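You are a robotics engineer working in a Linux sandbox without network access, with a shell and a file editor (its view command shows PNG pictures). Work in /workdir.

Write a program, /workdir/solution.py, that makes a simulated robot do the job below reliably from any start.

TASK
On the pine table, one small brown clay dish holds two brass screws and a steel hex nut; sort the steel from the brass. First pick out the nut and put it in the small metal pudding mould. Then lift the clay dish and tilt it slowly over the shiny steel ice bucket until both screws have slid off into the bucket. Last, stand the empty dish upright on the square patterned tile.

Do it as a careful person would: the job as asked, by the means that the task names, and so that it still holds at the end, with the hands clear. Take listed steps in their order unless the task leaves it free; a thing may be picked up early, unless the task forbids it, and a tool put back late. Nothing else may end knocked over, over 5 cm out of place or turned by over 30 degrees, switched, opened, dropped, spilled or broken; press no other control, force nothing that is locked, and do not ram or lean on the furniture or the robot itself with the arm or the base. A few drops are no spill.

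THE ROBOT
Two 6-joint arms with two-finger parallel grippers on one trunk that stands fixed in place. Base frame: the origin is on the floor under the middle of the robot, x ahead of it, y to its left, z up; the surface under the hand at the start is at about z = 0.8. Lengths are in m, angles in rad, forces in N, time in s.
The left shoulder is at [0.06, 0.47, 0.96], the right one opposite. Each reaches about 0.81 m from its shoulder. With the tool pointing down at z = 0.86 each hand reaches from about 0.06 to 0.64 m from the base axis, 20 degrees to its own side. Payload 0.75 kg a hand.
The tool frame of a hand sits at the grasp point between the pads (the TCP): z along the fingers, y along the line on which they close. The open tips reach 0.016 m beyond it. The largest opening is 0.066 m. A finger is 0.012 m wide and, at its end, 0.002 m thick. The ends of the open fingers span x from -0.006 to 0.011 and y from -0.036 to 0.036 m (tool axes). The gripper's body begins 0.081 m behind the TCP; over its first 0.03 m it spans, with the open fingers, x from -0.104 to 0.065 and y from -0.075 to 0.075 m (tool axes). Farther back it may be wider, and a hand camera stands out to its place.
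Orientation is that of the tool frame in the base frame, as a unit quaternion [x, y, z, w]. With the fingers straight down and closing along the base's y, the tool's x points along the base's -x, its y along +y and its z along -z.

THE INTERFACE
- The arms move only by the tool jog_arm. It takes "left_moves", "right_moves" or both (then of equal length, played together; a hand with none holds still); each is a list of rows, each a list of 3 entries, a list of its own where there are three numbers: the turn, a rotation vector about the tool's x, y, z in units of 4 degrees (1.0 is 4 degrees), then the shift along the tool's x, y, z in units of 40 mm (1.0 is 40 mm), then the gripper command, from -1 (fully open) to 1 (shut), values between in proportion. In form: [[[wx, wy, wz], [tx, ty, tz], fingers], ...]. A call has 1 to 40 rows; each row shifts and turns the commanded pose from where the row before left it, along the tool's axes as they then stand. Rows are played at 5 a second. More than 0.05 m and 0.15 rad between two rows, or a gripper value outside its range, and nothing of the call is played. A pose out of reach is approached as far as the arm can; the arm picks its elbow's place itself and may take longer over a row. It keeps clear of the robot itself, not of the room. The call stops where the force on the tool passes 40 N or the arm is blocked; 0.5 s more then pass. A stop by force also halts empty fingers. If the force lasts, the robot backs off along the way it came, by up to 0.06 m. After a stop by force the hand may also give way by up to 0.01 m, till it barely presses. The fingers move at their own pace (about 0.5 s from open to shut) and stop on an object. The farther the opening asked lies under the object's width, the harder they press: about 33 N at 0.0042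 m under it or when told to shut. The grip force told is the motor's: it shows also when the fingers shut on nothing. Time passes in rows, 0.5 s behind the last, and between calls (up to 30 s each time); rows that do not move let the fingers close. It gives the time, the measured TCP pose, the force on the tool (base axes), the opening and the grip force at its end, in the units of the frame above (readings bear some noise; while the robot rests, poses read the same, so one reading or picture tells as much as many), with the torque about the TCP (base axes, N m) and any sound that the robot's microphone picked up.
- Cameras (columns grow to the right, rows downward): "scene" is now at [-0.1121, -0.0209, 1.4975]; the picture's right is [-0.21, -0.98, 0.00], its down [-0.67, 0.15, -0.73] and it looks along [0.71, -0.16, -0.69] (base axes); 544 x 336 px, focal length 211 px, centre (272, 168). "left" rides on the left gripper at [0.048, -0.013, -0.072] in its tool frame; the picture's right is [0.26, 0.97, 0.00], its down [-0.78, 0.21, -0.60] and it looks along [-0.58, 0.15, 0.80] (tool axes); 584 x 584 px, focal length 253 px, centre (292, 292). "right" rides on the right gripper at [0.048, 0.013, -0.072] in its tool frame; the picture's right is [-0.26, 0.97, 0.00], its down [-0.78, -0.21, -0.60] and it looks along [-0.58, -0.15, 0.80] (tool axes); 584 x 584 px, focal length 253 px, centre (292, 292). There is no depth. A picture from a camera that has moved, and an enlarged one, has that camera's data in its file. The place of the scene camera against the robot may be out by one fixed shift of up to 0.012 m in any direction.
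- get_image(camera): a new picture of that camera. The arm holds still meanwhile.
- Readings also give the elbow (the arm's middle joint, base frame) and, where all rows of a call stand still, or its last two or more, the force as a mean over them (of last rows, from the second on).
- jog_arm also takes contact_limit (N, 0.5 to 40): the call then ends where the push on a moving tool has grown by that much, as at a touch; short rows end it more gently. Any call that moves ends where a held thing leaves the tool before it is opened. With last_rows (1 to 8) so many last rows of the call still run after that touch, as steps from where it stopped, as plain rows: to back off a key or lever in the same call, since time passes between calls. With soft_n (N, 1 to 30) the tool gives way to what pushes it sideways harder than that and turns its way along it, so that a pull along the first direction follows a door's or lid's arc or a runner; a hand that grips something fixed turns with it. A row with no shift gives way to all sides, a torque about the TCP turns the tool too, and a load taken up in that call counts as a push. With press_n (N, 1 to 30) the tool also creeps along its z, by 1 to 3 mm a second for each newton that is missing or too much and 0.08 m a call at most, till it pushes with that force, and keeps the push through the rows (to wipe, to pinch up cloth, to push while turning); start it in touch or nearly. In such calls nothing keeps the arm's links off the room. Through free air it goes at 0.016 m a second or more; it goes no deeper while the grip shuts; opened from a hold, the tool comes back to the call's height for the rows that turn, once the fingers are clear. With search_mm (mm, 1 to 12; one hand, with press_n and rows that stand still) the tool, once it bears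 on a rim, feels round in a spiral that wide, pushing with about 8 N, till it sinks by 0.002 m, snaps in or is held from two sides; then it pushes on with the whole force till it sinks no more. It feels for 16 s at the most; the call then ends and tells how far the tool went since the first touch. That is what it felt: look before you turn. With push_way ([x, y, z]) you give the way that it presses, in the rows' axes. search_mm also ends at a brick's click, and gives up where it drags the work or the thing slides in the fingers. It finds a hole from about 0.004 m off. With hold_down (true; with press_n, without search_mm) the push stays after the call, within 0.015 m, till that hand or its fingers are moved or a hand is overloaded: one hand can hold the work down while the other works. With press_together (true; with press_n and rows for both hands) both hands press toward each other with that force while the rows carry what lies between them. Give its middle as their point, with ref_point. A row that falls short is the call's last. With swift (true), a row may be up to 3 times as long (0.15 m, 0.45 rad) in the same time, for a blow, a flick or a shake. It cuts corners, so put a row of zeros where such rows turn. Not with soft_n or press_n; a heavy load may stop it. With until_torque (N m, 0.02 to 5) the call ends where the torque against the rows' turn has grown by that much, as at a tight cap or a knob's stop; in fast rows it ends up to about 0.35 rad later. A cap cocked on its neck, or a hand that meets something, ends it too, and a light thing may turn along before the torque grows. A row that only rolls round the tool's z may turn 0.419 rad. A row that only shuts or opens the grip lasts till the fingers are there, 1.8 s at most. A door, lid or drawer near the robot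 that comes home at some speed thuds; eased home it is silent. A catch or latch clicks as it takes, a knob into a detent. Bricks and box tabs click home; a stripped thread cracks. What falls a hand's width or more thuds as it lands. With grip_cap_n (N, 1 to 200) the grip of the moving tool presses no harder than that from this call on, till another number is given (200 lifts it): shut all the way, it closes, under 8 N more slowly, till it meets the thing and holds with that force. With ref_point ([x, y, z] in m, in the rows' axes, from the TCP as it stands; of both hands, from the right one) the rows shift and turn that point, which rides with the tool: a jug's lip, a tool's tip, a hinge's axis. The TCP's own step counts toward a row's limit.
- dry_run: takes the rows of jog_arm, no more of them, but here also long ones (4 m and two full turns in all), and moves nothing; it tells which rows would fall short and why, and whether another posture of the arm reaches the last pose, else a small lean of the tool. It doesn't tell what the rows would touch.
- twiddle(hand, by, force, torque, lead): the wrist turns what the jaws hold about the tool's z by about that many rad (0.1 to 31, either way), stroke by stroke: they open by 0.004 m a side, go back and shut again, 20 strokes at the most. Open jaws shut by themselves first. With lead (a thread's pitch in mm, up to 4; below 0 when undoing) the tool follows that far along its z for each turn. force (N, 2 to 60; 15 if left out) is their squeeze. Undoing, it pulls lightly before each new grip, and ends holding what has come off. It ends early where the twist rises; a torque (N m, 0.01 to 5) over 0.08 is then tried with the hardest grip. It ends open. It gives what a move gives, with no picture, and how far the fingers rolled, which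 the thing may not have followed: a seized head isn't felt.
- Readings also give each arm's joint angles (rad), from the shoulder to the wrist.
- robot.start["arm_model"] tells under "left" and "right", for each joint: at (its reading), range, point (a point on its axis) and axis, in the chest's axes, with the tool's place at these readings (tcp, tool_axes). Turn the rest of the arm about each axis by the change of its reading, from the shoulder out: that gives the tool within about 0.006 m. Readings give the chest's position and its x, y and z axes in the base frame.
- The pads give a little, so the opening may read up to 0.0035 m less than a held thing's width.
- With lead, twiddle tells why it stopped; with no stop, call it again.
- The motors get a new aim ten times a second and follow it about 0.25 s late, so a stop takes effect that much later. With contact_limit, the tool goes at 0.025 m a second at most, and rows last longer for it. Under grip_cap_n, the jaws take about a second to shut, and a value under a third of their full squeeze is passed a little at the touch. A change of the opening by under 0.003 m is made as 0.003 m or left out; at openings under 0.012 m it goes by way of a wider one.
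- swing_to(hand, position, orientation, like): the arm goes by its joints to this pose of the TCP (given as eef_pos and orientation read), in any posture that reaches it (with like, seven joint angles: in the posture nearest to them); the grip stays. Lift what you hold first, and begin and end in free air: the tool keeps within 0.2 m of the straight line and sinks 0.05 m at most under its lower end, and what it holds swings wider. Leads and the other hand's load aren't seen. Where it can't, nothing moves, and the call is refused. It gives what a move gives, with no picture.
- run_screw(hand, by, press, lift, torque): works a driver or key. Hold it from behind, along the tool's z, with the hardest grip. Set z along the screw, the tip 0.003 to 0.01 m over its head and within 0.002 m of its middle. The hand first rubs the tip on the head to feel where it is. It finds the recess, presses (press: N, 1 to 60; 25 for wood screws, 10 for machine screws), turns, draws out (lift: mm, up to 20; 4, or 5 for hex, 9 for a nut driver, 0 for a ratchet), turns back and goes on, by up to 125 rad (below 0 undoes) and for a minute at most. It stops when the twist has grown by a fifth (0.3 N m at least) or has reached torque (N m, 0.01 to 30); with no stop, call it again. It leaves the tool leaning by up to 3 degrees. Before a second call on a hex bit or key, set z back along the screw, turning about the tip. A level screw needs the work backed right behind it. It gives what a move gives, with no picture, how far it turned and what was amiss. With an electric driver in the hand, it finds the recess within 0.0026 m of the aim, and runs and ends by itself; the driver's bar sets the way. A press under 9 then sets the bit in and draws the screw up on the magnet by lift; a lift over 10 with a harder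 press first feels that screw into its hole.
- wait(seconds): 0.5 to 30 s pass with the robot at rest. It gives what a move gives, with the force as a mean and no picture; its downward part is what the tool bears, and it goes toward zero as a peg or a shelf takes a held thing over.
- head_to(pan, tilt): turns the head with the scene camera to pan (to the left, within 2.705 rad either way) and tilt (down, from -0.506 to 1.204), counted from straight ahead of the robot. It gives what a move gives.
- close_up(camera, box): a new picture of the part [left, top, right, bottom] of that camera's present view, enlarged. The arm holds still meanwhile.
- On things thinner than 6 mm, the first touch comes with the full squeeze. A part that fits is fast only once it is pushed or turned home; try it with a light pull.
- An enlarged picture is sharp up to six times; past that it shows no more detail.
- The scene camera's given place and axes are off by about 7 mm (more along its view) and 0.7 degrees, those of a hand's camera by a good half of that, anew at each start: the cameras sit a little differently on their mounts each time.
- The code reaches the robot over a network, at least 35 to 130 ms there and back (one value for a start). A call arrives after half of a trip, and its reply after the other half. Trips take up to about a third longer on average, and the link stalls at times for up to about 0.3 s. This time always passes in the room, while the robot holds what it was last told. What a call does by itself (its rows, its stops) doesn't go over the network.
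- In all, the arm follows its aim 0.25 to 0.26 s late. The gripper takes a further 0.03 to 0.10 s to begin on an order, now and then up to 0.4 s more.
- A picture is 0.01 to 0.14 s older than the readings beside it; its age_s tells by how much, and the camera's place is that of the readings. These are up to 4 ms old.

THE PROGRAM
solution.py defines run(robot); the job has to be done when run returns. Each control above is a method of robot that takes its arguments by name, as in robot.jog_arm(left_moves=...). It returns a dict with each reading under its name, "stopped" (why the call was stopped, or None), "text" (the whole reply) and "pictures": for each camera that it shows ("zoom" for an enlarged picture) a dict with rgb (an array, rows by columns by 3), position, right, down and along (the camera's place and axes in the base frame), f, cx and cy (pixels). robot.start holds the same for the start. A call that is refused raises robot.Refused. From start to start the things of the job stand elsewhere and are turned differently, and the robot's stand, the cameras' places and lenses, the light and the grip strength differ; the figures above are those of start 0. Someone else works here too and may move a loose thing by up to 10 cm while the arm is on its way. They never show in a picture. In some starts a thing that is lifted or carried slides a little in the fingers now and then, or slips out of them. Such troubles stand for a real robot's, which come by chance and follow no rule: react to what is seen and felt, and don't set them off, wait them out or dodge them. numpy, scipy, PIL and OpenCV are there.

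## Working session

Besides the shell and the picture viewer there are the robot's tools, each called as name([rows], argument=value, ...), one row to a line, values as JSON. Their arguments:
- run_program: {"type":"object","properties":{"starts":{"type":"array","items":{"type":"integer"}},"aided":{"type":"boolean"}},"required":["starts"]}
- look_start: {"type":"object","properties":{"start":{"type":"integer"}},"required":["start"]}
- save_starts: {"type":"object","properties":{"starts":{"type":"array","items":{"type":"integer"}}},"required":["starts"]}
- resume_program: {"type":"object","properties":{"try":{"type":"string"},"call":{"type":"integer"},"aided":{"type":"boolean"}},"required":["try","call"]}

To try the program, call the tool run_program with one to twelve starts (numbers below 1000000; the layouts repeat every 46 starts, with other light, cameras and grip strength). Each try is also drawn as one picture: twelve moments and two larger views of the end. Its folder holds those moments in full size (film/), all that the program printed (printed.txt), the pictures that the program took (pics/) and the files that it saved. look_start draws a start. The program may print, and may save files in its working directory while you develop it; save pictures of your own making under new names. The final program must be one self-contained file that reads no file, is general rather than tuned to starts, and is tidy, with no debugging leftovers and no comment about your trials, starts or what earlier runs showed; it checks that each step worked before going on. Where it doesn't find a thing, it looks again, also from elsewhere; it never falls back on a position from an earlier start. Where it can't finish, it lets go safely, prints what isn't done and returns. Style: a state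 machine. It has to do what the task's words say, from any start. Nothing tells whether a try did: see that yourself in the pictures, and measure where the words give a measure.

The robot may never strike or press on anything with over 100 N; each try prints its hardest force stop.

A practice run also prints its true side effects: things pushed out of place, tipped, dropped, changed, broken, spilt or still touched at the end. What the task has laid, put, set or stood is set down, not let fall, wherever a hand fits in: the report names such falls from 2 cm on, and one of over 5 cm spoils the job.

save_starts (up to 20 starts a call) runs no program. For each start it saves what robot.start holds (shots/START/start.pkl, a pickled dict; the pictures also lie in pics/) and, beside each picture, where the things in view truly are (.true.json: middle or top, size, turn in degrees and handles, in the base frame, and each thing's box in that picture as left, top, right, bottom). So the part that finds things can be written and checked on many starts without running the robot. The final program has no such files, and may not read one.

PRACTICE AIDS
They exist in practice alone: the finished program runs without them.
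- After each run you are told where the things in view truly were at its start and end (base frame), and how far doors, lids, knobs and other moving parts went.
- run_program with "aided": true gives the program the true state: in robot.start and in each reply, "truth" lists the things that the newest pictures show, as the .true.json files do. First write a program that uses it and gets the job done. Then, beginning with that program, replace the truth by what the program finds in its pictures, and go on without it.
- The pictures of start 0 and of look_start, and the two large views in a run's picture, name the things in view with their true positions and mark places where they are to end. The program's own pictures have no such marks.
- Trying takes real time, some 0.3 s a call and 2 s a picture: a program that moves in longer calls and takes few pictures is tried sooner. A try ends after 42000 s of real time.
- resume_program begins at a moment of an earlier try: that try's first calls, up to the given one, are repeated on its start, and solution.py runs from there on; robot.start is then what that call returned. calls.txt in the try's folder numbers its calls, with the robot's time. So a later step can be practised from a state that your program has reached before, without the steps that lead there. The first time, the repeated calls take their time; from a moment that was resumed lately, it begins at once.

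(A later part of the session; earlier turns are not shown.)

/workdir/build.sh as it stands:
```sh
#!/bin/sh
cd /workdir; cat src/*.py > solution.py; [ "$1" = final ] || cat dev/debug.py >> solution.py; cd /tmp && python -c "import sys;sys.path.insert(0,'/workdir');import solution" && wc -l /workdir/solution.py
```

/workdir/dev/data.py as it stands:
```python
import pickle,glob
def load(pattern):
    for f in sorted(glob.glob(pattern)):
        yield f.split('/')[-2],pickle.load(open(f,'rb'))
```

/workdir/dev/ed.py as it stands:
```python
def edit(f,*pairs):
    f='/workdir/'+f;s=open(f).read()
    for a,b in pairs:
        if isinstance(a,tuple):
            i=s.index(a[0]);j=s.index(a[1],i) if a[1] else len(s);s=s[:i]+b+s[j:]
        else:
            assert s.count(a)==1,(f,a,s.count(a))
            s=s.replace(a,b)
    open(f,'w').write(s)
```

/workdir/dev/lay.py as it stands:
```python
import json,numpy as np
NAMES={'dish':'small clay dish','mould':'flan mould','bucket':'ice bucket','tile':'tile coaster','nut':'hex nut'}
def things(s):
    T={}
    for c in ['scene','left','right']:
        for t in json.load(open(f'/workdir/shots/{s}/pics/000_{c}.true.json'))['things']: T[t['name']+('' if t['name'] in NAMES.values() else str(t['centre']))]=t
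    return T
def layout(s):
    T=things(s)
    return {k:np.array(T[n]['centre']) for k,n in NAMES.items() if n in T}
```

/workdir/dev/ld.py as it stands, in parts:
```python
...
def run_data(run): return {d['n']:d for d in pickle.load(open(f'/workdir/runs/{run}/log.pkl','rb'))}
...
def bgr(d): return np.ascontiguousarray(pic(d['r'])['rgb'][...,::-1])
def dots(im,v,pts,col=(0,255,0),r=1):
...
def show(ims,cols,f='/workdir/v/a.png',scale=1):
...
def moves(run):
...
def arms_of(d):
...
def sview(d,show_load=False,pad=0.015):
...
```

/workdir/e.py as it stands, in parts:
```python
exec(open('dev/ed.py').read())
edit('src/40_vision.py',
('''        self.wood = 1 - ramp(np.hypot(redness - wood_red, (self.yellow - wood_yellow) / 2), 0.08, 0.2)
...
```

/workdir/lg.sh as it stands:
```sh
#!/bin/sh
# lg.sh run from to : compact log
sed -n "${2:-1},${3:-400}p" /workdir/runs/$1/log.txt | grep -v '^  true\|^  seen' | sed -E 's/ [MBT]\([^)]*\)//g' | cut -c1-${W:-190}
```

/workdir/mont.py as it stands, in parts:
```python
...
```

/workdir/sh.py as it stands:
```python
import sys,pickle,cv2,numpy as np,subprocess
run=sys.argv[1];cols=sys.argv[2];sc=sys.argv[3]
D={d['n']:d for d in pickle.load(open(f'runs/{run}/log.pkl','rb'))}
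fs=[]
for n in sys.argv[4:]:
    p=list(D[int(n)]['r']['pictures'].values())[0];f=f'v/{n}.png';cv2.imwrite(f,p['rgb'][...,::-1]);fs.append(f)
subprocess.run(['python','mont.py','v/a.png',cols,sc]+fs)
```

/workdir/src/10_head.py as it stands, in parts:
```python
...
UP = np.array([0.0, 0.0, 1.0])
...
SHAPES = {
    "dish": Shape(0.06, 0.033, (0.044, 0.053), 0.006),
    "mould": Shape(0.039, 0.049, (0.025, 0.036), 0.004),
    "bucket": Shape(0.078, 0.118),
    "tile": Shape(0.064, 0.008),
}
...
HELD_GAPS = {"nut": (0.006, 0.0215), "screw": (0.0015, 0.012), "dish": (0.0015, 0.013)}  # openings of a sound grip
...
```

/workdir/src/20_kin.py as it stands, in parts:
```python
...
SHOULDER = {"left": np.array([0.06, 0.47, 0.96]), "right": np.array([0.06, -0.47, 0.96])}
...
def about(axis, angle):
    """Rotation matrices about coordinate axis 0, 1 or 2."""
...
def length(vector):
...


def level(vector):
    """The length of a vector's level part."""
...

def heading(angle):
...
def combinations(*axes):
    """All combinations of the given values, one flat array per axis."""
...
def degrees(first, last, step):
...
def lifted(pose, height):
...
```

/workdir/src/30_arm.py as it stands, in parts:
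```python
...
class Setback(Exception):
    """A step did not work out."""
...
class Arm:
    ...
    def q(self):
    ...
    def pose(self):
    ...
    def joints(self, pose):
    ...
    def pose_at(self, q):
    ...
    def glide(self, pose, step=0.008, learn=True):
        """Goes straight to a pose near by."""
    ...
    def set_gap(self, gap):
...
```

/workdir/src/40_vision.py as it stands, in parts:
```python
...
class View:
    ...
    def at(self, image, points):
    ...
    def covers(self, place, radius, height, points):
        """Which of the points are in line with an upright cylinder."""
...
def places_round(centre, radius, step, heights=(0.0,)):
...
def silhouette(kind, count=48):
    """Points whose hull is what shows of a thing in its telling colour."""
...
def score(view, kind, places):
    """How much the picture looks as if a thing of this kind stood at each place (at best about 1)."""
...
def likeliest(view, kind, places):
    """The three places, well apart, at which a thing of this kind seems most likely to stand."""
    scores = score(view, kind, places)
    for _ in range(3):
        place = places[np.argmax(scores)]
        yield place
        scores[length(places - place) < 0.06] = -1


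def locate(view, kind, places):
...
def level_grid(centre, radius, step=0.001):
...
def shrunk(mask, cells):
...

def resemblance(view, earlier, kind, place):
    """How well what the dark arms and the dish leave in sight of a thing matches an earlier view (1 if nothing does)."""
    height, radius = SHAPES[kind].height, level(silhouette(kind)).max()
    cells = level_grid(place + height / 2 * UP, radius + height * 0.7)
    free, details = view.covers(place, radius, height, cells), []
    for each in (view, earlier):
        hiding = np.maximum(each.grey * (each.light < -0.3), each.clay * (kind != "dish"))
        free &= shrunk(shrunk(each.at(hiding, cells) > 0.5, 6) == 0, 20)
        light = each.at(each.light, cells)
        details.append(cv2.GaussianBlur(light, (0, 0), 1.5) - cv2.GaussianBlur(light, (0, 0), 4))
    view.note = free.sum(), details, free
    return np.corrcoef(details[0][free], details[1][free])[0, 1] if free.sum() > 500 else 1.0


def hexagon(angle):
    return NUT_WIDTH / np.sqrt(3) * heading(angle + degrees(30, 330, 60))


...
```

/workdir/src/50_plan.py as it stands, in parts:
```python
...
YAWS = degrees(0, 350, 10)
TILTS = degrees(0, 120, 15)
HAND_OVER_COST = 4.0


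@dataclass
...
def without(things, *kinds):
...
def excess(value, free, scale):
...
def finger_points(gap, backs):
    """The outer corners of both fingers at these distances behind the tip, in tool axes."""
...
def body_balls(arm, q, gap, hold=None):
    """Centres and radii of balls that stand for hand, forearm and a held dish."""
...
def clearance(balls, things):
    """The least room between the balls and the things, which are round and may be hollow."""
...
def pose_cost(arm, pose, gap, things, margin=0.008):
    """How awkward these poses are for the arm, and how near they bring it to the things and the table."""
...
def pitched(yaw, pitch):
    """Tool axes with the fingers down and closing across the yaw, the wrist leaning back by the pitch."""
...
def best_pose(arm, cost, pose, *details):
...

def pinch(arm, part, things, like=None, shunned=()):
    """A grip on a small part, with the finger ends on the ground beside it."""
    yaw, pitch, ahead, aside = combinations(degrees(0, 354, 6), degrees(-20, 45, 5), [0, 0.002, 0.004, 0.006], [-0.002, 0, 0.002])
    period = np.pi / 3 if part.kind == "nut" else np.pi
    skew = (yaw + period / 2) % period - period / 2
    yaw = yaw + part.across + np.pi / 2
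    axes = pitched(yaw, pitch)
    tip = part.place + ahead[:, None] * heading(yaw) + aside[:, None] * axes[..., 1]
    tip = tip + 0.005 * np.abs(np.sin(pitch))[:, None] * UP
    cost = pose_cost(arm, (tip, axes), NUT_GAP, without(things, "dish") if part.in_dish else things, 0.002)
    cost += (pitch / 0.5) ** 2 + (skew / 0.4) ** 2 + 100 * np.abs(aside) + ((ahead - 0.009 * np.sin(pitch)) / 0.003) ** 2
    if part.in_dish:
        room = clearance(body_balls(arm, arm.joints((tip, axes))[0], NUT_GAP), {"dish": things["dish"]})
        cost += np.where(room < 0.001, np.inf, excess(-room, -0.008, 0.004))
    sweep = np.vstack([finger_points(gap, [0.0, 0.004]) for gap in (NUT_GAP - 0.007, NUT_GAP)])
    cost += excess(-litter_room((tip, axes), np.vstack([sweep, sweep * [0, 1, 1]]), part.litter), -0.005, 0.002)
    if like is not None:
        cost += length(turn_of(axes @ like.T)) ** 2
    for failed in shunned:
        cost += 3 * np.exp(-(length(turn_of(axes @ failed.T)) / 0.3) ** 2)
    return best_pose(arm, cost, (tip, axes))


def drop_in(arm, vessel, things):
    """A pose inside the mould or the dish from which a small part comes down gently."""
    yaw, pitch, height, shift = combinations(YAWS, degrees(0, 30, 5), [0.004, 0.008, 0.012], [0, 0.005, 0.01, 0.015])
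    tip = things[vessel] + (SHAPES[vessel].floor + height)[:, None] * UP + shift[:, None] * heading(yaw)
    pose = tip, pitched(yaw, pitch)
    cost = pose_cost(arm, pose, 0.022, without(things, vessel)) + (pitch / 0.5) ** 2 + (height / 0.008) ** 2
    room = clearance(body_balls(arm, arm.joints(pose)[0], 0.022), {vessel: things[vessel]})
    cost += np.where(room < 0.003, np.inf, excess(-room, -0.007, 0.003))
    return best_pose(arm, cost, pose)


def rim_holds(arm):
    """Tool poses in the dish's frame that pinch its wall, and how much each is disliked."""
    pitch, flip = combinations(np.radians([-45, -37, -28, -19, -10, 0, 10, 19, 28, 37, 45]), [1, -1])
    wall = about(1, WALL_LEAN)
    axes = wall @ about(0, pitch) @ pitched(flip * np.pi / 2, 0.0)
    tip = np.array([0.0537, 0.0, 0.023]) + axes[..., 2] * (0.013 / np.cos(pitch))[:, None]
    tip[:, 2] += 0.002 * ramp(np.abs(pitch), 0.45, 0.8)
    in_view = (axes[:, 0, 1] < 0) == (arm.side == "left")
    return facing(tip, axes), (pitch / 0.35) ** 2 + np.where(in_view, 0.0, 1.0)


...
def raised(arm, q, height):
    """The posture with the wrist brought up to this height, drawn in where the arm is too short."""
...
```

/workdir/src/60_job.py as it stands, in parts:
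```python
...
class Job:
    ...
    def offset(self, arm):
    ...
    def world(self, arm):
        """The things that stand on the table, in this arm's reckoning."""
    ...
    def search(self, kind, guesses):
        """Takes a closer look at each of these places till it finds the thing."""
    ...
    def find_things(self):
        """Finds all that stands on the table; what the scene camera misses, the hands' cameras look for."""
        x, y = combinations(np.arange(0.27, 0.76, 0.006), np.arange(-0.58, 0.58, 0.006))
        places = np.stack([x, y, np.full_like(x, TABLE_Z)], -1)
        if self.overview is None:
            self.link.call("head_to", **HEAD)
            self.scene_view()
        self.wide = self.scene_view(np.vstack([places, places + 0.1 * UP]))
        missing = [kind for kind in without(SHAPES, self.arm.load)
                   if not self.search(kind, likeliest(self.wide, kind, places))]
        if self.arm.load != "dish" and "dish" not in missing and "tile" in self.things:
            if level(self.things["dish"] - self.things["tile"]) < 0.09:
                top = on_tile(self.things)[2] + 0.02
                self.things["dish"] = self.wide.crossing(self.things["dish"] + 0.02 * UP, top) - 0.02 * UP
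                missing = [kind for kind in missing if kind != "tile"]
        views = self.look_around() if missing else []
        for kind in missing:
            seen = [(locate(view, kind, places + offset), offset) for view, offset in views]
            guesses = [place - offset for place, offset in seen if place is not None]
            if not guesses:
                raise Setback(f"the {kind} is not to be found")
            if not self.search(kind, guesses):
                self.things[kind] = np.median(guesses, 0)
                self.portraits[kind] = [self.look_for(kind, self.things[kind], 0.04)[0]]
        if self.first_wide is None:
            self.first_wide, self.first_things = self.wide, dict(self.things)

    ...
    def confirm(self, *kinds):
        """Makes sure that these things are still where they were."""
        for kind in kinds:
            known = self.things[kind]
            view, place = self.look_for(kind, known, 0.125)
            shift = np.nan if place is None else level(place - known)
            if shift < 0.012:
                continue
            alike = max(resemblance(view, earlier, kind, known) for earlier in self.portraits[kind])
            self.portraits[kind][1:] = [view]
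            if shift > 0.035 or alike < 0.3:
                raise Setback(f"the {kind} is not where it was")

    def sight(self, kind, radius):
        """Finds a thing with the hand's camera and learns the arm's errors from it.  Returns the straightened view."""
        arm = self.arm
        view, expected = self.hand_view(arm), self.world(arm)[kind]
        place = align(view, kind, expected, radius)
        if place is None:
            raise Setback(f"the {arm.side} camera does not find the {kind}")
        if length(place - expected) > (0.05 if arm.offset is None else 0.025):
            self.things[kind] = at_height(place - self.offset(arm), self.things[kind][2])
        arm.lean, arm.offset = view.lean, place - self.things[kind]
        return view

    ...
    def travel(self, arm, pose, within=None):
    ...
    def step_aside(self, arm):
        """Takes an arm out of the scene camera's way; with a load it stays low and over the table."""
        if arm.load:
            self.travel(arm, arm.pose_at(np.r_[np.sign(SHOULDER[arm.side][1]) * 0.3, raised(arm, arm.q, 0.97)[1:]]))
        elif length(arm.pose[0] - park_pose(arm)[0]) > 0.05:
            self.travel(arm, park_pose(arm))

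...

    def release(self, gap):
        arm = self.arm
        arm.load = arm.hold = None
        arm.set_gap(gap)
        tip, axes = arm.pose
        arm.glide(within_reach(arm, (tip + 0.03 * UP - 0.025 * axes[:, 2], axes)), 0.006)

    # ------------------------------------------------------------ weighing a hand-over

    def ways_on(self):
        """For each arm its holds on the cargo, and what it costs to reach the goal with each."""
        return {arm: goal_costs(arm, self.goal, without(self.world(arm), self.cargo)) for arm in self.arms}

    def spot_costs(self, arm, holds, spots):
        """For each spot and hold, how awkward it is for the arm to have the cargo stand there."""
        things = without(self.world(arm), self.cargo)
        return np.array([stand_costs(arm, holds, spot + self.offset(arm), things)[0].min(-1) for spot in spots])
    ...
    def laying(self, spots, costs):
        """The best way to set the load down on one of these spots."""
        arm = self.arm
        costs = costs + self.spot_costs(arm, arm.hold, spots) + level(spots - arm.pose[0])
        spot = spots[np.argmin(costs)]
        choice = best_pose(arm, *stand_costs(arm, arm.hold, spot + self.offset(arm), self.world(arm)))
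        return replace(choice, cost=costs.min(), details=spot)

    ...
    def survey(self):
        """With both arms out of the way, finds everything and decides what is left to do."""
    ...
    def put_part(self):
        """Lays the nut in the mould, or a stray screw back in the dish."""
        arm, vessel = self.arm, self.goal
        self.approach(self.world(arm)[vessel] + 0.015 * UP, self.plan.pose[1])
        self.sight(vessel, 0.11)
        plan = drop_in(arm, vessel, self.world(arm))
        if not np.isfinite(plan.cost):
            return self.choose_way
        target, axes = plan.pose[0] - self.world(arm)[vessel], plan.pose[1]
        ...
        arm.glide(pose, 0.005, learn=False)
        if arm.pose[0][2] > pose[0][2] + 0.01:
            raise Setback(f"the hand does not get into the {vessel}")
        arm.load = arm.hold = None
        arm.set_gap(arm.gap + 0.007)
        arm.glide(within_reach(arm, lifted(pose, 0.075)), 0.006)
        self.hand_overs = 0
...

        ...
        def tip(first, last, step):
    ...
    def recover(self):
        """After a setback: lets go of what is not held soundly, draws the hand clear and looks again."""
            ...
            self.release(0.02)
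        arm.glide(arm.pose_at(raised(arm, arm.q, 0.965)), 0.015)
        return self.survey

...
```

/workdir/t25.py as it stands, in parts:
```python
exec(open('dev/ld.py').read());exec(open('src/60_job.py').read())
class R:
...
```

```bash
cd /workdir && python sh.py 018_start17 3 0.8 39 41 47
```

```text
(no output)
```

View /workdir/v/a.png

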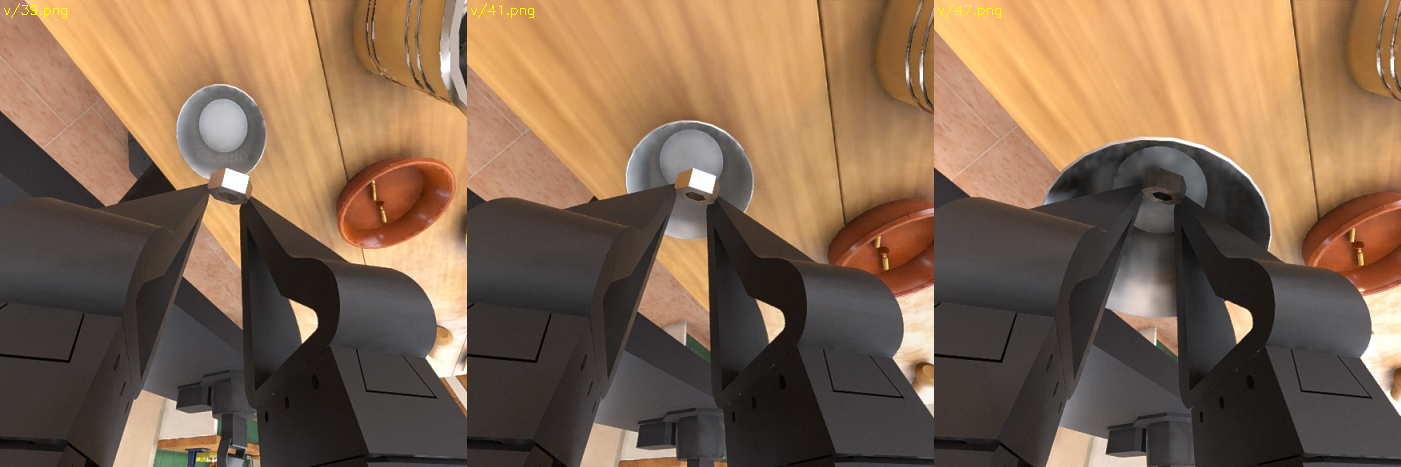

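```bash
cd /workdir && cat > t33.py <<'E'
exec(open('dev/ld.py').read())
import re,glob
for f in sorted(glob.glob('runs/01[3-8]_*/log.txt')):
    run=f.split('/')[1];L=open(f).read().split('\n');st=None;D=None
    calls={int(l.split()[0]):float(l.split()[1]) for l in open(f'runs/{run}/calls.txt') if l[0].isdigit()}
    for i,l in enumerate(L):
        if l[:3].isupper() and l[0]!=' ': st=l.split()[0];side=l.split()[-1]
        m=re.match(r'  gap#(\d+) ([\d.]+) -> ([\d.]+) \S+ tip \[(.*)\]',l)
        if m and st in('PUT_PART','PUT_NUT','DROP_NUT'):
            n=int(m[1]);tip=np.array(m[4].split(),float)
            D=D or run_data(run);d=D[min(k for k in D if k>n)];d0=D[max(k for k in D if k<n)]
            a=[a for a in arms_of(d) if a.side==side][0];axes=a.pose[1];z=tip[2]-0.8-a.offset[2]
            pts=finger_points(float(m[3]),[0.0,0.006,0.013,0.022,0.028,0.033,0.037,0.042,0.047,0.055,0.065])@axes.T+z*UP
            sh=places_round(np.zeros(3),0.02,0.0005)
            room=clearance((pts+sh[:,None],np.zeros(len(pts))),{'mould':np.zeros(3)})
            print(run,'h %.1f'%(z*1e3),'tilt %.0f'%np.degrees(np.arccos(-axes[2,2])),m[2],m[3],'dur %.1f'%(calls[n]-calls[n-1]),'room %.1f'%(room.max()*1e3),[t['centre'][2] for t in d['r'].get('truth',[]) if t['name']=='hex nut'])
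E
python t33.py
```

```text
018_start10 h 10.3 tilt 0 0.024 0.0208 dur 1.6 room 3.2 [0.808]
018_start12 h 13.3 tilt 10 0.025 0.0194 dur 6.2 room 3.6 [0.808]
018_start17 h 8.2 tilt 0 0.024 0.0168 dur 6.2 room 3.6 [0.884]
018_start18 h 9.3 tilt 0 0.023 0.0196 dur 1.6 room 2.4 [0.884]
018_start19 h 16.9 tilt 15 0.022 0.0156 dur 6.1 room 5.9 [0.808]
018_start2 h 19.2 tilt 25 0.024 0.0220 dur 1.6 room 3.2 [0.808]
018_start21 h 9.2 tilt 0 0.026 0.0191 dur 6.3 room 2.5 [0.878]
018_start3 h 9.5 tilt 1 0.024 0.0195 dur 6.9 room 2.5 [0.808]
018_start5 h 8.4 tilt 0 0.025 0.0202 dur 7.1 room 2.0 [0.808]
018_start6 h 19.6 tilt 25 0.023 0.0188 dur 6.1 room 4.5 [0.808]
018_start9 h 11.2 tilt 0 0.025 0.0192 dur 6.2 room 4.1 [0.878]
```

```bash
cd /workdir && grep -n 'gap#' runs/018_start10/log.txt | head -5; W=170 ./lg.sh 018_start10 1 400 | grep -v 'sight#\|find_nut\|glide#' | sed -n 14,75p
```

```text
8:  gap#13 0.027 -> 0.0270 0.0 tip [0.3   0.471 1.15 ]
16:  gap#29 0.000 -> 0.0166 21.9 tip [0.54  0.108 0.811]
27:  gap#41 0.024 -> 0.0208 0.1 tip [0.39  0.249 0.81 ]
37:  gap#51 0.026 -> 0.0265 0.1 tip [0.299 0.47  1.15 ]
42:  gap#65 0.000 -> 0.0042 22.4 tip [0.479 0.113 0.812]
    resemblance bucket 0.71 4214
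    resemblance bucket 0.60 3372
  gap#41 0.024 -> 0.0208 0.1 tip [0.39  0.249 0.81 ]
    holds_nut True 1789 0.61
SURVEY #43 t=48 left
CHOOSE_DISH_GRIP #50 t=54 left
  plan pick_dish left cost 0.4 tilt 14 stretch 0.512
PICK_DISH #50 t=54 left
  gap#51 0.026 -> 0.0265 0.1 tip [0.299 0.47  1.15 ]
  gap#65 0.000 -> 0.0042 22.4 tip [0.479 0.113 0.812]
CHOOSE_WAY #66 t=77 left
  hold#67 poured False [47.8 -0.  10.2] up in tool [ 0.    0.26 -0.97] gap 0.0042 D(0.523,0.108,0.843 t1) S(0.513,0.128,0.836 t1) S(0.526,0.088,0.836 t1)
  plan pour_screws left cost 0.2 tilt 15 stretch 0.529
POUR_SCREWS #67 t=77 left
    STOP 68 stopped in row 8 (left hand): the held thing left the tool; the commanded pose is now the measured one
  !! SETBACK in pour_screws : the dish slipped from the fingers
RECOVER #68 t=80 left
  gap#69 0.020 -> 0.0200 0.1 tip [0.479 0.113 0.944]
SURVEY #71 t=86 left
CHOOSE_DISH_GRIP #83 t=91 left
  plan pick_dish left cost 0.3 tilt 14 stretch 0.489
PICK_DISH #83 t=91 left
  gap#84 0.026 -> 0.0260 0.1 tip [0.298 0.47  1.148]
  look#88 bucket [-29. -26.]
    resemblance bucket 0.92 16047
    resemblance bucket 0.69 4174
  !! SETBACK in pick_dish : the bucket is not where it was
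RECOVER #88 t=106 left
SURVEY #89 t=108 left
CHOOSE_DISH_GRIP #101 t=113 left
  plan pick_dish left cost 0.3 tilt 14 stretch 0.489
PICK_DISH #101 t=113 left
  gap#102 0.026 -> 0.0260 0.1 tip [0.299 0.469 1.149]
  look#106 bucket [-29. -26.]
    resemblance bucket 0.92 15831
    resemblance bucket 0.99 15976
  !! SETBACK in pick_dish : the bucket is not where it was
RECOVER #106 t=127 left
SURVEY #107 t=129 left
CHOOSE_DISH_GRIP #119 t=134 left
  plan pick_dish left cost 0.3 tilt 14 stretch 0.489
PICK_DISH #119 t=134 left
  gap#120 0.026 -> 0.0260 0.1 tip [0.299 0.469 1.15 ]
  look#124 bucket [-30.3 -26.3]
    resemblance bucket 0.93 16022
    resemblance bucket 0.99 16019
  !! SETBACK in pick_dish : the bucket is not where it was
RECOVER #124 t=149 left
SURVEY #125 t=151 left
CHOOSE_DISH_GRIP #137 t=157 left
  plan pick_dish left cost 0.3 tilt 14 stretch 0.489
PICK_DISH #137 t=157 left
  gap#138 0.026 -> 0.0260 0.0 tip [0.299 0.469 1.15 ]
  look#142 bucket [-30.3 -26.3]
    resemblance bucket 0.92 15788
    resemblance bucket 0.99 15959
  !! SETBACK in pick_dish : the bucket is not where it was
RECOVER #142 t=172 left
SURVEY #143 t=174 left
CHOOSE_DISH_GRIP #155 t=180 left
  plan pick_dish left cost 0.3 tilt 14 stretch 0.489
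PICK_DISH #155 t=180 left
```

```bash
cd /workdir && cat > t34.py <<'E'
exec(open('dev/ld.py').read())
D=run_data('018_start10');d=D[88];v=sview(d);k=d['things']['bucket']
pl=places_round(k,0.125,0.004);s=score(v,'bucket',pl);print(s.max(),pl[np.argmax(s)]-k,score(v,'bucket',k[None]))
im=bgr(d);dots(im,v,k+silhouette('bucket'));dots(im,v,pl[np.argmax(s)]+silhouette('bucket'),(0,0,255))
show([im,v.seen*v.grey],2)
E
python t34.py
```

```text
0.7133749 [-0.033 -0.025  0.   ] [0.521]
```

View /workdir/v/a.png

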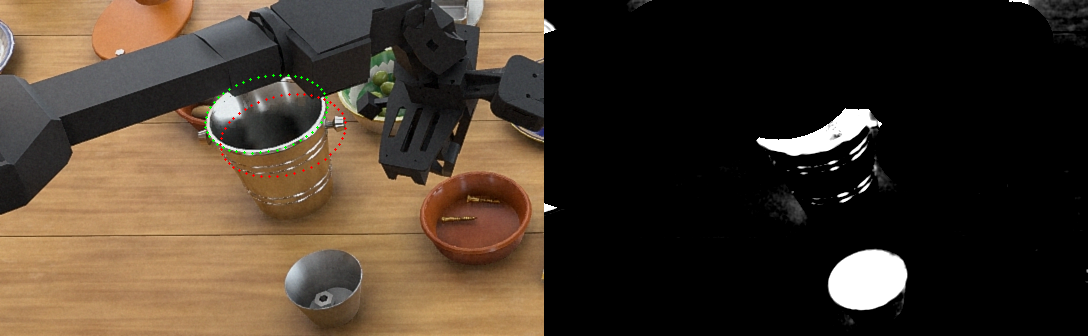

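```bash
cd /workdir && grep -h 'resemblance' runs/01[6-8]*/log.txt | awk '{print $2,$3,$4}' | sort -k1,1 -k2,2n | awk '$2<0.62' | tr '\n' ';'; echo; python - <<'E'
exec(open('/workdir/dev/ld.py').read())
import glob
for f in sorted(glob.glob('/workdir/runs/018*')): moves(f.split('/')[-1])
E
```

```text
bucket -0.14 1289;bucket -0.05 1367;bucket -0.00 1276;bucket 0.05 10547;bucket 0.06 12328;bucket 0.09 1361;bucket 0.13 1361;bucket 0.21 1162;bucket 0.28 7889;bucket 0.29 1160;bucket 0.30 1841;bucket 0.34 3039;bucket 0.35 4464;bucket 0.44 4703;bucket 0.47 6005;bucket 0.47 8486;bucket 0.49 6535;bucket 0.50 4245;bucket 0.50 9676;bucket 0.52 1058;bucket 0.55 6498;bucket 0.55 8445;bucket 0.56 10097;bucket 0.57 3942;bucket 0.57 7825;bucket 0.58 6062;bucket 0.59 4471;bucket 0.59 8665;bucket 0.60 1206;bucket 0.60 3372;dish 0.44 14395;dish 0.50 1782;dish 0.54 5026;dish 0.61 578;mould 0.15 702;mould 0.25 775;mould 0.53 1685;mould 0.58 2168;
018_start17 flan mould moved [-84. 318. 270.] between 47 49 survey t 65.7 tips [array([0.39, 0.16, 0.88])]
018_start17 flan mould moved [115. -91. -99.] between 55 57 survey t 69.8 tips [array([0.42, 0.38, 1.05])]
018_start17 flan mould moved [  -3. -243.   -3.] between 57 59 survey t 72.7 tips [array([0.42, 0.38, 1.05]), array([0.42, 0.14, 1.05])]
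018_start17 flan mould moved [-112.  331.  104.] between 59 62 survey t 78.8 tips [array([0.42, 0.14, 1.05]), array([ 0.42, -0.38,  1.05])]
018_start17 flan mould moved [117. -91. -99.] between 73 75 survey t 91.1 tips [array([0.42, 0.38, 1.05])]
018_start17 flan mould moved [  -6. -241.   -2.] between 75 77 survey t 94.0 tips [array([0.42, 0.38, 1.05]), array([0.42, 0.14, 1.05])]
018_start17 flan mould moved [-109.  332.  100.] between 77 80 survey t 100.0 tips [array([0.42, 0.14, 1.05]), array([ 0.42, -0.38,  1.05])]
018_start17 flan mould moved [115. -91. -98.] between 91 93 survey t 112.3 tips [array([0.42, 0.38, 1.05])]
018_start17 flan mould moved [  -7. -240.   -5.] between 93 95 survey t 115.3 tips [array([0.42, 0.38, 1.05]), array([0.42, 0.14, 1.05])]
018_start17 flan mould moved [-110.  330.  102.] between 95 98 survey t 121.4 tips [array([0.42, 0.14, 1.05]), array([ 0.42, -0.38,  1.05])]
018_start17 flan mould moved [118. -90. -97.] between 109 111 survey t 133.7 tips [array([0.42, 0.38, 1.05])]
018_start17 flan mould moved [  -6. -240.   -4.] between 111 113 survey t 136.6 tips [array([0.42, 0.38, 1.05]), array([0.42, 0.14, 1.05])]
018_start17 flan mould moved [-112.  333.  100.] between 113 116 survey t 142.7 tips [array([0.42, 0.14, 1.05]), array([ 0.42, -0.38,  1.05])]
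018_start17 flan mould moved [119. -92. -95.] between 127 129 survey t 154.8 tips [array([0.42, 0.38, 1.05])]
018_start17 flan mould moved [  -8. -242.   -4.] between 129 131 survey t 157.6 tips [array([0.42, 0.38, 1.05]), array([0.42, 0.14, 1.05])]
018_start17 flan mould moved [-111.  332.   99.] between 131 134 survey t 163.7 tips [array([0.42, 0.14, 1.05]), array([ 0.42, -0.38,  1.05])]
018_start17 flan mould moved [117. -92. -97.] between 145 147 survey t 176.2 tips [array([0.42, 0.38, 1.05])]
018_start17 flan mould moved [  -5. -239.   -2.] between 147 149 survey t 179.1 tips [array([0.42, 0.38, 1.05]), array([0.42, 0.14, 1.05])]
018_start17 flan mould moved [-112.  329.   98.] between 149 152 survey t 185.2 tips [array([0.42, 0.14, 1.05]), array([ 0.42, -0.38,  1.05])]
018_start17 flan mould moved [118. -87. -96.] between 163 165 survey t 197.4 tips [array([0.42, 0.38, 1.05])]
018_start17 flan mould moved [  -9. -242.   -4.] between 165 167 survey t 200.3 tips [array([0.42, 0.38, 1.05]), array([0.42, 0.14, 1.05])]
018_start17 flan mould moved [-109.  331.  102.] between 167 170 survey t 206.4 tips [array([0.42, 0.14, 1.05]), array([ 0.42, -0.38,  1.05])]
018_start17 flan mould moved [120. -90. -99.] between 181 183 survey t 218.8 tips [array([0.42, 0.38, 1.05])]
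018_start17 flan mould moved [ -10. -243.    0.] between 183 185 survey t 221.7 tips [array([0.42, 0.38, 1.05]), array([0.42, 0.14, 1.05])]
018_start17 flan mould moved [-109.  334.   97.] between 185 188 survey t 227.7 tips [array([0.42, 0.14, 1.05]), array([ 0.42, -0.38,  1.05])]
018_start17 flan mould moved [118. -93. -96.] between 199 201 survey t 240.1 tips [array([0.42, 0.38, 1.05])]
018_start17 flan mould moved [  -9. -239.   -3.] between 201 203 survey t 243.0 tips [array([0.42, 0.38, 1.05]), array([0.42, 0.14, 1.05])]
018_start17 flan mould moved [-109.  332.   99.] between 203 206 survey t 249.1 tips [array([0.42, 0.14, 1.05]), array([ 0.42, -0.38,  1.05])]
018_start17 flan mould moved [115. -93. -96.] between 217 219 survey t 261.5 tips [array([0.42, 0.38, 1.05])]
018_start17 flan mould moved [  -4. -239.   -4.] between 219 221 survey t 264.4 tips [array([0.42, 0.38, 1.05]), array([0.42, 0.14, 1.05])]
018_start17 flan mould moved [-112.  331.  103.] between 221 224 survey t 270.4 tips [array([0.42, 0.14, 1.05]), array([ 0.42, -0.38,  1.05])]
018_start17 flan mould moved [ 117.  -91. -100.] between 235 237 survey t 283.0 tips [array([0.42, 0.38, 1.05])]
018_start17 flan mould moved [  -5. -241.    1.] between 237 239 survey t 285.8 tips [array([0.42, 0.38, 1.05]), array([0.42, 0.14, 1.05])]
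018_start17 flan mould moved [-111.  331.   95.] between 239 242 survey t 292.0 tips [array([0.42, 0.14, 1.05]), array([ 0.42, -0.38,  1.05])]
018_start17 flan mould moved [116. -90. -96.] between 253 255 survey t 304.4 tips [array([0.42, 0.38, 1.05])]
018_start17 flan mould moved [  -6. -240.   -3.] between 255 257 survey t 307.2 tips [array([0.42, 0.38, 1.05]), array([0.42, 0.14, 1.05])]
018_start17 flan mould moved [-109.  331.  101.] between 257 260 survey t 313.3 tips [array([0.42, 0.14, 1.05]), array([ 0.42, -0.38,  1.05])]
018_start17 flan mould moved [116. -91. -99.] between 271 273 survey t 325.9 tips [array([0.42, 0.38, 1.05])]
018_start17 flan mould moved [  -9. -241.   -1.] between 273 275 survey t 328.8 tips [array([0.42, 0.38, 1.05]), array([0.42, 0.14, 1.05])]
018_start17 flan mould moved [-109.  332.  102.] between 275 278 survey t 334.8 tips [array([0.42, 0.14, 1.05]), array([ 0.42, -0.38,  1.05])]
018_start17 flan mould moved [ 172. -414. -168.] between 289 292 pick_dish t 359.6 tips [array([0.48, 0.05, 0.98])]
018_start17 flan mould moved [ -22.  -82. -130.] between 296 298 pick_dish t 362.7 tips [array([0.48, 0.05, 0.98]), array([ 0.45, -0.03,  0.85])]
018_start17 flan mould moved [-42.   9. -35.] between 308 317 survey t 389.4 tips [array([ 0.46, -0.04,  0.85])]
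018_start17 small clay dish moved [16.  1.  0.] between 308 317 survey t 389.4 tips [array([ 0.46, -0.04,  0.85])]
018_start18 flan mould moved [-52. 343. 262.] between 53 55 survey t 68.1 tips [array([0.35, 0.13, 0.89])]
018_start18 flan mould moved [ 117.  -92. -102.] between 61 63 survey t 72.7 tips [array([0.42, 0.38, 1.05])]
018_start18 flan mould moved [   4. -241.    4.] between 63 65 survey t 75.8 tips [array([0.42, 0.38, 1.05]), array([0.42, 0.14, 1.05])]
018_start18 flan mould moved [-122.  329.   98.] between 65 68 survey t 82.0 tips [array([0.42, 0.14, 1.05]), array([ 0.42, -0.38,  1.05])]
018_start18 flan mould moved [119. -89. -98.] between 79 81 survey t 95.0 tips [array([0.42, 0.38, 1.05])]
018_start18 flan mould moved [   1. -239.   -2.] between 81 83 survey t 98.0 tips [array([0.42, 0.38, 1.05]), array([0.42, 0.14, 1.05])]
018_start18 flan mould moved [-118.  328.  100.] between 83 86 survey t 104.3 tips [array([0.42, 0.14, 1.05]), array([ 0.42, -0.38,  1.05])]
018_start18 flan mould moved [ 119.  -89. -100.] between 97 99 survey t 117.3 tips [array([0.42, 0.38, 1.05])]
018_start18 flan mould moved [  -2. -240.    2.] between 99 101 survey t 120.3 tips [array([0.42, 0.38, 1.05]), array([0.42, 0.14, 1.05])]
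018_start18 flan mould moved [-119.  331.   95.] between 101 104 survey t 126.6 tips [array([0.42, 0.14, 1.05]), array([ 0.42, -0.38,  1.05])]
018_start18 flan mould moved [122. -91. -97.] between 115 117 survey t 139.9 tips [array([0.42, 0.38, 1.05])]
018_start18 flan mould moved [  -4. -240.    1.] between 117 119 survey t 142.9 tips [array([0.42, 0.38, 1.05]), array([0.42, 0.14, 1.05])]
018_start18 flan mould moved [-117.  329.  100.] between 119 122 survey t 149.1 tips [array([0.42, 0.14, 1.05]), array([ 0.42, -0.38,  1.05])]
018_start18 flan mould moved [ 119.  -91. -102.] between 133 135 survey t 162.2 tips [array([0.42, 0.38, 1.05])]
018_start18 flan mould moved [   2. -239.    4.] between 135 137 survey t 165.2 tips [array([0.42, 0.38, 1.05]), array([0.42, 0.14, 1.05])]
018_start18 flan mould moved [-121.  331.   95.] between 137 140 survey t 171.4 tips [array([0.42, 0.14, 1.05]), array([ 0.42, -0.38,  1.05])]
018_start18 flan mould moved [119. -88. -98.] between 151 153 survey t 184.8 tips [array([0.42, 0.38, 1.05])]
018_start18 flan mould moved [   1. -241.   -1.] between 153 155 survey t 187.8 tips [array([0.42, 0.38, 1.05]), array([0.42, 0.14, 1.05])]
018_start18 flan mould moved [-119.  329.  101.] between 155 158 survey t 194.0 tips [array([0.42, 0.14, 1.05]), array([ 0.42, -0.38,  1.05])]
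018_start18 flan mould moved [116. -92. -99.] between 169 171 survey t 206.9 tips [array([0.42, 0.38, 1.05])]
018_start18 flan mould moved [   3. -238.    1.] between 171 173 survey t 209.9 tips [array([0.42, 0.38, 1.05]), array([0.42, 0.14, 1.05])]
018_start18 flan mould moved [-120.  327.   97.] between 173 176 survey t 216.2 tips [array([0.42, 0.14, 1.05]), array([ 0.42, -0.38,  1.05])]
018_start18 flan mould moved [120. -88. -98.] between 187 189 survey t 229.4 tips [array([0.42, 0.38, 1.05])]
018_start18 flan mould moved [   0. -238.    2.] between 189 191 survey t 232.4 tips [array([0.42, 0.38, 1.05]), array([0.42, 0.14, 1.05])]
018_start18 flan mould moved [-120.  328.   94.] between 191 194 survey t 238.7 tips [array([0.42, 0.14, 1.05]), array([ 0.42, -0.38,  1.05])]
018_start18 flan mould moved [120. -90. -94.] between 205 207 survey t 251.9 tips [array([0.42, 0.38, 1.05])]
018_start18 flan mould moved [  -1. -238.   -4.] between 207 209 survey t 254.9 tips [array([0.42, 0.38, 1.05]), array([0.42, 0.14, 1.05])]
018_start18 flan mould moved [  57.   37. -236.] between 209 212 survey t 261.2 tips [array([0.42, 0.14, 1.05]), array([ 0.42, -0.38,  1.05])]
018_start21 flan mould moved [-82. 327. 267.] between 41 43 survey t 56.6 tips [array([0.39, 0.14, 0.88])]
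018_start21 flan mould moved [ 116.  -87. -101.] between 49 51 survey t 61.1 tips [array([0.42, 0.38, 1.05])]
018_start21 flan mould moved [   2. -240.    3.] between 51 53 survey t 64.2 tips [array([0.42, 0.38, 1.05]), array([0.42, 0.14, 1.05])]
018_start21 flan mould moved [-120.  325.   97.] between 53 56 survey t 70.5 tips [array([0.42, 0.14, 1.05]), array([ 0.42, -0.38,  1.05])]
018_start21 flan mould moved [ 172. -386. -168.] between 62 65 pick_dish t 91.4 tips [array([0.48, 0.08, 0.98])]
018_start21 flan mould moved [-166.  402.  295.] between 80 89 survey t 120.3 tips [array([0.47, 0.08, 0.84])]
018_start21 small clay dish moved [13. -5.  0.] between 80 89 survey t 120.3 tips [array([0.47, 0.08, 0.84])]
018_start21 flan mould moved [119. -92. -98.] between 95 97 survey t 124.8 tips [array([0.42, 0.38, 1.04])]
018_start21 flan mould moved [   1. -238.    4.] between 97 99 survey t 127.8 tips [array([0.42, 0.38, 1.04]), array([0.42, 0.14, 1.04])]
018_start21 flan mould moved [-123.  329.  103.] between 99 102 survey t 134.0 tips [array([0.42, 0.14, 1.04]), array([ 0.42, -0.38,  1.05])]
018_start21 flan mould moved [ 198. -403. -209.] between 115 118 pick_dish t 153.2 tips [array([0.49, 0.07, 0.94])]
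018_start21 flan mould moved [-18. -18. -83.] between 122 124 pick_dish t 155.8 tips [array([0.49, 0.07, 0.94]), array([0.48, 0.05, 0.86])]
018_start21 flan mould moved [-190.  418.  294.] between 130 138 survey t 176.6 tips [array([0.48, 0.05, 0.85])]
018_start21 flan mould moved [ 116.  -94. -103.] between 144 146 survey t 181.3 tips [array([0.41, 0.38, 1.04])]
018_start21 flan mould moved [   8. -236.    8.] between 146 148 survey t 184.3 tips [array([0.41, 0.38, 1.04]), array([0.42, 0.14, 1.05])]
018_start21 flan mould moved [-124.  331.   99.] between 148 151 survey t 190.6 tips [array([0.42, 0.14, 1.05]), array([ 0.43, -0.38,  1.05])]
018_start21 flan mould moved [ 212. -397. -209.] between 162 165 pick_dish t 209.9 tips [array([0.51, 0.07, 0.94])]
018_start21 flan mould moved [-22. -20. -81.] between 169 171 pick_dish t 212.7 tips [array([0.51, 0.07, 0.94]), array([0.48, 0.05, 0.86])]
018_start21 flan mould moved [-199.  421.  298.] between 177 186 survey t 236.1 tips [array([0.5 , 0.05, 0.85])]
018_start21 small clay dish moved [15. -4.  0.] between 177 186 survey t 236.1 tips [array([0.5 , 0.05, 0.85])]
018_start21 flan mould moved [118. -89. -99.] between 192 194 survey t 240.5 tips [array([0.42, 0.39, 1.04])]
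018_start21 flan mould moved [   6. -242.    2.] between 194 196 survey t 243.5 tips [array([0.42, 0.39, 1.04]), array([0.42, 0.14, 1.05])]
018_start21 flan mould moved [-122.  332.  102.] between 196 199 survey t 249.7 tips [array([0.42, 0.14, 1.05]), array([ 0.42, -0.38,  1.05])]
018_start21 flan mould moved [ 227. -394. -214.] between 210 213 pick_dish t 269.2 tips [array([0.52, 0.08, 0.94])]
018_start21 flan mould moved [-19. -26. -79.] between 217 219 pick_dish t 271.9 tips [array([0.52, 0.08, 0.94]), array([0.51, 0.05, 0.86])]
018_start21 flan mould moved [ 12.  -8. -10.] between 219 225 pick_dish t 278.2 tips [array([0.51, 0.05, 0.86]), array([0.52, 0.04, 0.85])]
018_start21 flan mould moved [-15.  51. -26.] between 225 233 survey t 292.9 tips [array([0.52, 0.04, 0.85])]
018_start21 small clay dish moved [13. -5.  0.] between 225 233 survey t 292.9 tips [array([0.52, 0.04, 0.85])]
018_start9 flan mould moved [-97. 319. 268.] between 59 61 survey t 81.8 tips [array([0.4 , 0.16, 0.88])]
018_start9 flan mould moved [117. -93. -99.] between 67 69 survey t 86.4 tips [array([0.42, 0.38, 1.05])]
018_start9 flan mould moved [  -2. -243.    0.] between 69 71 survey t 89.4 tips [array([0.42, 0.38, 1.05]), array([0.42, 0.14, 1.05])]
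018_start9 flan mould moved [-113.  334.   99.] between 71 74 survey t 95.7 tips [array([0.42, 0.14, 1.05]), array([ 0.42, -0.38,  1.05])]
018_start9 flan mould moved [ 177. -409. -172.] between 80 83 pick_dish t 116.4 tips [array([0.48, 0.06, 0.97])]
018_start9 flan mould moved [ -17.  -25. -114.] between 87 89 pick_dish t 119.9 tips [array([0.48, 0.06, 0.97]), array([0.46, 0.03, 0.86])]
018_start9 flan mould moved [-166.  454.  291.] between 95 104 survey t 143.9 tips [array([0.46, 0.02, 0.85])]
018_start9 flan mould moved [119. -91. -97.] between 110 112 survey t 148.3 tips [array([0.42, 0.39, 1.04])]
018_start9 flan mould moved [  -2. -244.    2.] between 112 114 survey t 151.3 tips [array([0.42, 0.39, 1.04]), array([0.42, 0.15, 1.05])]
018_start9 flan mould moved [-118.  331.   99.] between 114 117 survey t 157.7 tips [array([0.42, 0.15, 1.05]), array([ 0.42, -0.38,  1.05])]
018_start9 flan mould moved [122. -96. -95.] between 128 130 survey t 170.9 tips [array([0.42, 0.38, 1.05])]
018_start9 flan mould moved [  -7. -242.   -2.] between 130 132 survey t 173.9 tips [array([0.42, 0.38, 1.05]), array([0.42, 0.14, 1.05])]
018_start9 flan mould moved [-113.  337.  100.] between 132 135 survey t 180.5 tips [array([0.42, 0.14, 1.05]), array([ 0.42, -0.38,  1.05])]
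018_start9 flan mould moved [ 294.   49. -214.] between 146 149 pick_part t 203.2 tips [array([0.6 , 0.52, 0.93])]
018_start9 flan mould moved [-23.  54.   1.] between 153 155 pick_part t 208.7 tips [array([0.6 , 0.52, 0.93]), array([0.57, 0.57, 0.93])]
018_start9 flan mould moved [-272. -110.  217.] between 159 167 survey t 228.9 tips [array([0.57, 0.57, 0.93])]
018_start9 flan mould moved [ 119.  -89. -104.] between 173 175 survey t 233.5 tips [array([0.42, 0.38, 1.05])]
018_start9 flan mould moved [  -1. -243.   -4.] between 175 177 survey t 236.5 tips [array([0.42, 0.38, 1.05]), array([0.42, 0.14, 1.04])]
018_start9 flan mould moved [-117.  330.  107.] between 177 180 survey t 242.8 tips [array([0.42, 0.14, 1.04]), array([ 0.43, -0.38,  1.05])]
018_start9 flan mould moved [118. -87. -99.] between 191 193 survey t 256.4 tips [array([0.42, 0.38, 1.05])]
018_start9 flan mould moved [   0. -244.   -8.] between 193 195 survey t 259.4 tips [array([0.42, 0.38, 1.05]), array([0.42, 0.14, 1.04])]
018_start9 flan mould moved [-117.  332.  106.] between 195 198 survey t 265.5 tips [array([0.42, 0.14, 1.04]), array([ 0.42, -0.38,  1.05])]
018_start9 flan mould moved [ 291.   63. -213.] between 209 212 pick_part t 284.2 tips [array([0.59, 0.53, 0.94])]
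018_start9 flan mould moved [  24.  -30. -108.] between 216 224 survey t 308.1 tips [array([0.59, 0.53, 0.94])]
```

```bash
cd /workdir && python - <<'E'
exec(open('dev/ed.py').read())
edit('src/50_plan.py',
(('def drop_in(','def rim_holds('),'''def drop_in(arm, vessel, things):
    """A pose inside the mould or the dish that leaves room to open, and from which a small part comes down gently."""
    yaw, pitch, height, shift = combinations(YAWS, degrees(0, 30, 5), [0.01, 0.0135, 0.017], np.arange(5) * 0.004)
    tip = things[vessel] + (SHAPES[vessel].floor + height)[:, None] * UP + shift[:, None] * heading(yaw)
    pose = tip, pitched(yaw, pitch)
    cost = pose_cost(arm, pose, 0.022, without(things, vessel)) + (pitch / 0.5) ** 2 + (height / 0.012) ** 2
    room = clearance(body_balls(arm, arm.joints(pose)[0], 0.022), {vessel: things[vessel]})
    cost += np.where(room < 0.003, np.inf, excess(-room, -0.008, 0.0025))
    return best_pose(arm, cost, pose)


'''),
('def pinch(arm,','''def waiting_pose(arm, things):
    """A pose out of the scene camera's way but over the table, with the load turned about the vertical only."""
    x, yaw = combinations(np.arange(0.38, 0.57, 0.03), degrees(-45, 45, 15))
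    tips = np.stack([x, np.full_like(x, 0.9 * SHOULDER[arm.side][1]), np.full_like(x, CLEAR_Z)], -1)
    pose = tips, about(2, yaw - arm.q[0]) @ arm.pose[1]
    return best_pose(arm, pose_cost(arm, pose, arm.gap, things) + length(arm.joints(pose)[0] - arm.q), pose).pose


def pinch(arm,'''),
('HAND_OVER_COST = 4.0\n','HAND_OVER_COST = 4.0\nCLEAR_Z = 0.965  # a hand at this height passes over all the things\n'))
edit('src/40_vision.py',
(('def resemblance(','def hexagon('),'''def resemblance(view, earlier, kind, place):
    """How well what the dark arms and the dish leave in sight of a thing matches an earlier view (NaN if too little)."""
    height, radius = SHAPES[kind].height, level(silhouette(kind)).max()
    cells = level_grid(place + height / 2 * UP, radius + height * 0.7)
    free, details = view.covers(place, radius, height, cells), []
    enough = 0.12 * free.sum()
    for each in (view, earlier):
        hiding = np.maximum(each.grey * (each.light < -0.3), each.clay * (kind != "dish"))
        free &= shrunk(shrunk(each.at(hiding, cells) > 0.5, 6) == 0, 20)
        light = each.at(each.light, cells)
        details.append(cv2.GaussianBlur(light, (0, 0), 1.5) - cv2.GaussianBlur(light, (0, 0), 4))
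    view.note = free.sum(), details, free
    return np.corrcoef(details[0][free], details[1][free])[0, 1] if free.sum() > enough else np.nan


'''))
edit('src/60_job.py',
('''            alike = max(resemblance(view, earlier, kind, known) for earlier in self.portraits[kind])
            self.portraits[kind][1:] = [view]
            if shift > 0.035 or alike < 0.3:
''','''            alike = np.fmax.reduce([resemblance(view, earlier, kind, known) for earlier in self.portraits[kind]])
            self.portraits[kind][1:] = [view]
            if alike < 0.3 or (shift > 0.035 and not alike > 0.6):
'''),
('''        if place is None:
            raise Setback(f"the {arm.side} camera does not find the {kind}")
''','''        if place is None or abs(place[2] - expected[2]) > 0.03:
            raise Setback(f"the {arm.side} camera does not find the {kind} standing")
'''),
('''            self.travel(arm, arm.pose_at(np.r_[np.sign(SHOULDER[arm.side][1]) * 0.3, raised(arm, arm.q, 0.97)[1:]]))
''','''            self.travel(arm, waiting_pose(arm, self.world(arm)))
'''),
('raised(arm, arm.q, 0.965)','raised(arm, arm.q, CLEAR_Z)'),
('''        if arm.pose[0][2] > pose[0][2] + 0.01:
            raise Setback(f"the hand does not get into the {vessel}")
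        arm.load = arm.hold = None
        arm.set_gap(arm.gap + 0.007)
''','''        if arm.pose[0][2] > pose[0][2] + 0.01:
            raise Setback(f"the hand does not get into the {vessel}")
        self.let_go_inside(pose)
'''),
('''    # ------------------------------------------------------------ weighing a hand-over
''','''    def let_go_inside(self, pose):
        """Opens a little and shuts again: that shows that the part is gone, and keeps the fingers off the walls."""
        arm = self.arm
        kind, hold = arm.load, arm.hold
        for rise in (0.004, 0.008, 0.012):
            arm.load = arm.hold = None
            arm.set_gap(arm.gap + 0.006)
            arm.set_gap(0)
            if arm.gap < HELD_GAPS[kind][0]:
                return
            arm.load, arm.hold = kind, hold
            arm.glide(lifted(pose, rise), learn=False)
        raise Setback(f"the {kind} does not come free")

    # ------------------------------------------------------------ weighing a hand-over
'''),
('''            if not guesses:
                raise Setback(f"the {kind} is not to be found")
            if not self.search(kind, guesses):
''','''            if not guesses and not {"mould": self.nut_sorted, "bucket": self.poured}.get(kind):
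                raise Setback(f"the {kind} is not to be found")
            if guesses and not self.search(kind, guesses):
'''),
('''        for _ in range(3):
            try:
                self.recover()
                if self.arm.load:
                    self.survey()
''','''        for attempt in range(4):
            try:
                self.recover()
                if self.arm.load:
                    if attempt == 0:
                        self.survey()
'''),
('''        costs = costs + self.spot_costs(arm, arm.hold, spots) + level(spots - arm.pose[0])
''','''        costs = costs + self.spot_costs(arm, arm.hold, spots) + level(spots - arm.pose[0])
'''))
E
./build.sh; sed -n 1,60p t25.py
```

```text
1701 /workdir/solution.py
exec(open('dev/ld.py').read());exec(open('src/60_job.py').read())
class R:
    def __init__(s,st): s.start=st
class A(Arm):
    fake=None
    @property
    def pose(s): return s.fake or s.read_pose
Arm=A
def sim(s,seed):
    st=pickle.load(open(f'shots/{s}/start.pkl','rb'));j=Job(R(st));l=layout(s)
    j.things={k:at_height(l[k],0.8) for k in SHAPES};j.wide=View(st['pictures']['scene']);o=''
    old=dict(j.things)
    if seed:
        g=np.random.default_rng(seed*100+s);k=list(SHAPES)[g.integers(4)]
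        for _ in range(50):
            p=j.things[k]+g.uniform(.04,.1)*heading(g.uniform(0,7))
            if min(level(p-q)-SHAPES[k].reach-SHAPES[m].reach for m,q in j.things.items() if m!=k)>0.01 and p[0]>min(q[0]-SHAPES[m].reach for m,q in old.items())+SHAPES[k].reach-0.02: o+='%s%s '%(k,((p-j.things[k])[:2]*100).round().astype(int));j.things[k]=p;break
    global bareness
    bareness=lambda v,sp,*a:np.ones(len(sp))
    d=j.things['dish'];lit=np.vstack([[-0.008,0.023+t,0.006] for t in np.linspace(-.02,.02,11)]+[[-0.001,-0.02+t,0.006] for t in np.linspace(-.02,.02,11)])
    j.litter=lit;j.nut=Part(d+[0.011,0,0.006],1.05,'dish',lit+d);j.check_hold=lambda:None
    for a in j.arms: a.offset=np.zeros(3)
    tm=0;worst=0
    try:
      for _ in range(9):
        (j.choose_dish_grip if j.nut_sorted else j.choose_nut_grip)();a=j.arm;a.fake=j.plan.pose;a.load=j.cargo
        a.hold=facing(a.pose[0]-j.things['dish'],a.pose[1]) if j.nut_sorted else (a.pose[0]-j.nut.place,a.pose[1])
        o+='| %s %s %.1f '%(a.side[0],j.cargo,j.plan.cost)
        while a.load:
            t0=time.time();n=j.choose_way().__name__;tm=max(tm,time.time()-t0);o+='%s %.1f '%(n[:4],j.plan.cost)
            if not np.isfinite(j.plan.cost): raise Setback('inf')
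            a.fake=j.plan.pose
            if n=='hand_over':
                j.hand_overs+=1;a.load=None
                if j.cargo=='nut': j.nut=Part(j.plan.details,0.)
                else: j.things['dish']=j.plan.details
            elif n=='put_nut_in_mould': j.nut_sorted=True;a.load=None;j.hand_overs=0
            elif n=='pour_screws': j.poured=True;j.hand_overs=0;j.litter=lit[:0]
            else: return o+'(%.1fs)'%tm
    except Setback as e: return o+'FAIL '+str(e)
    return o+'FAIL loop'
if __name__=='__main__':
  for s in eval(sys.argv[2]):
    r=sim(s,int(sys.argv[1]))
    print(s,r,flush=True)
```

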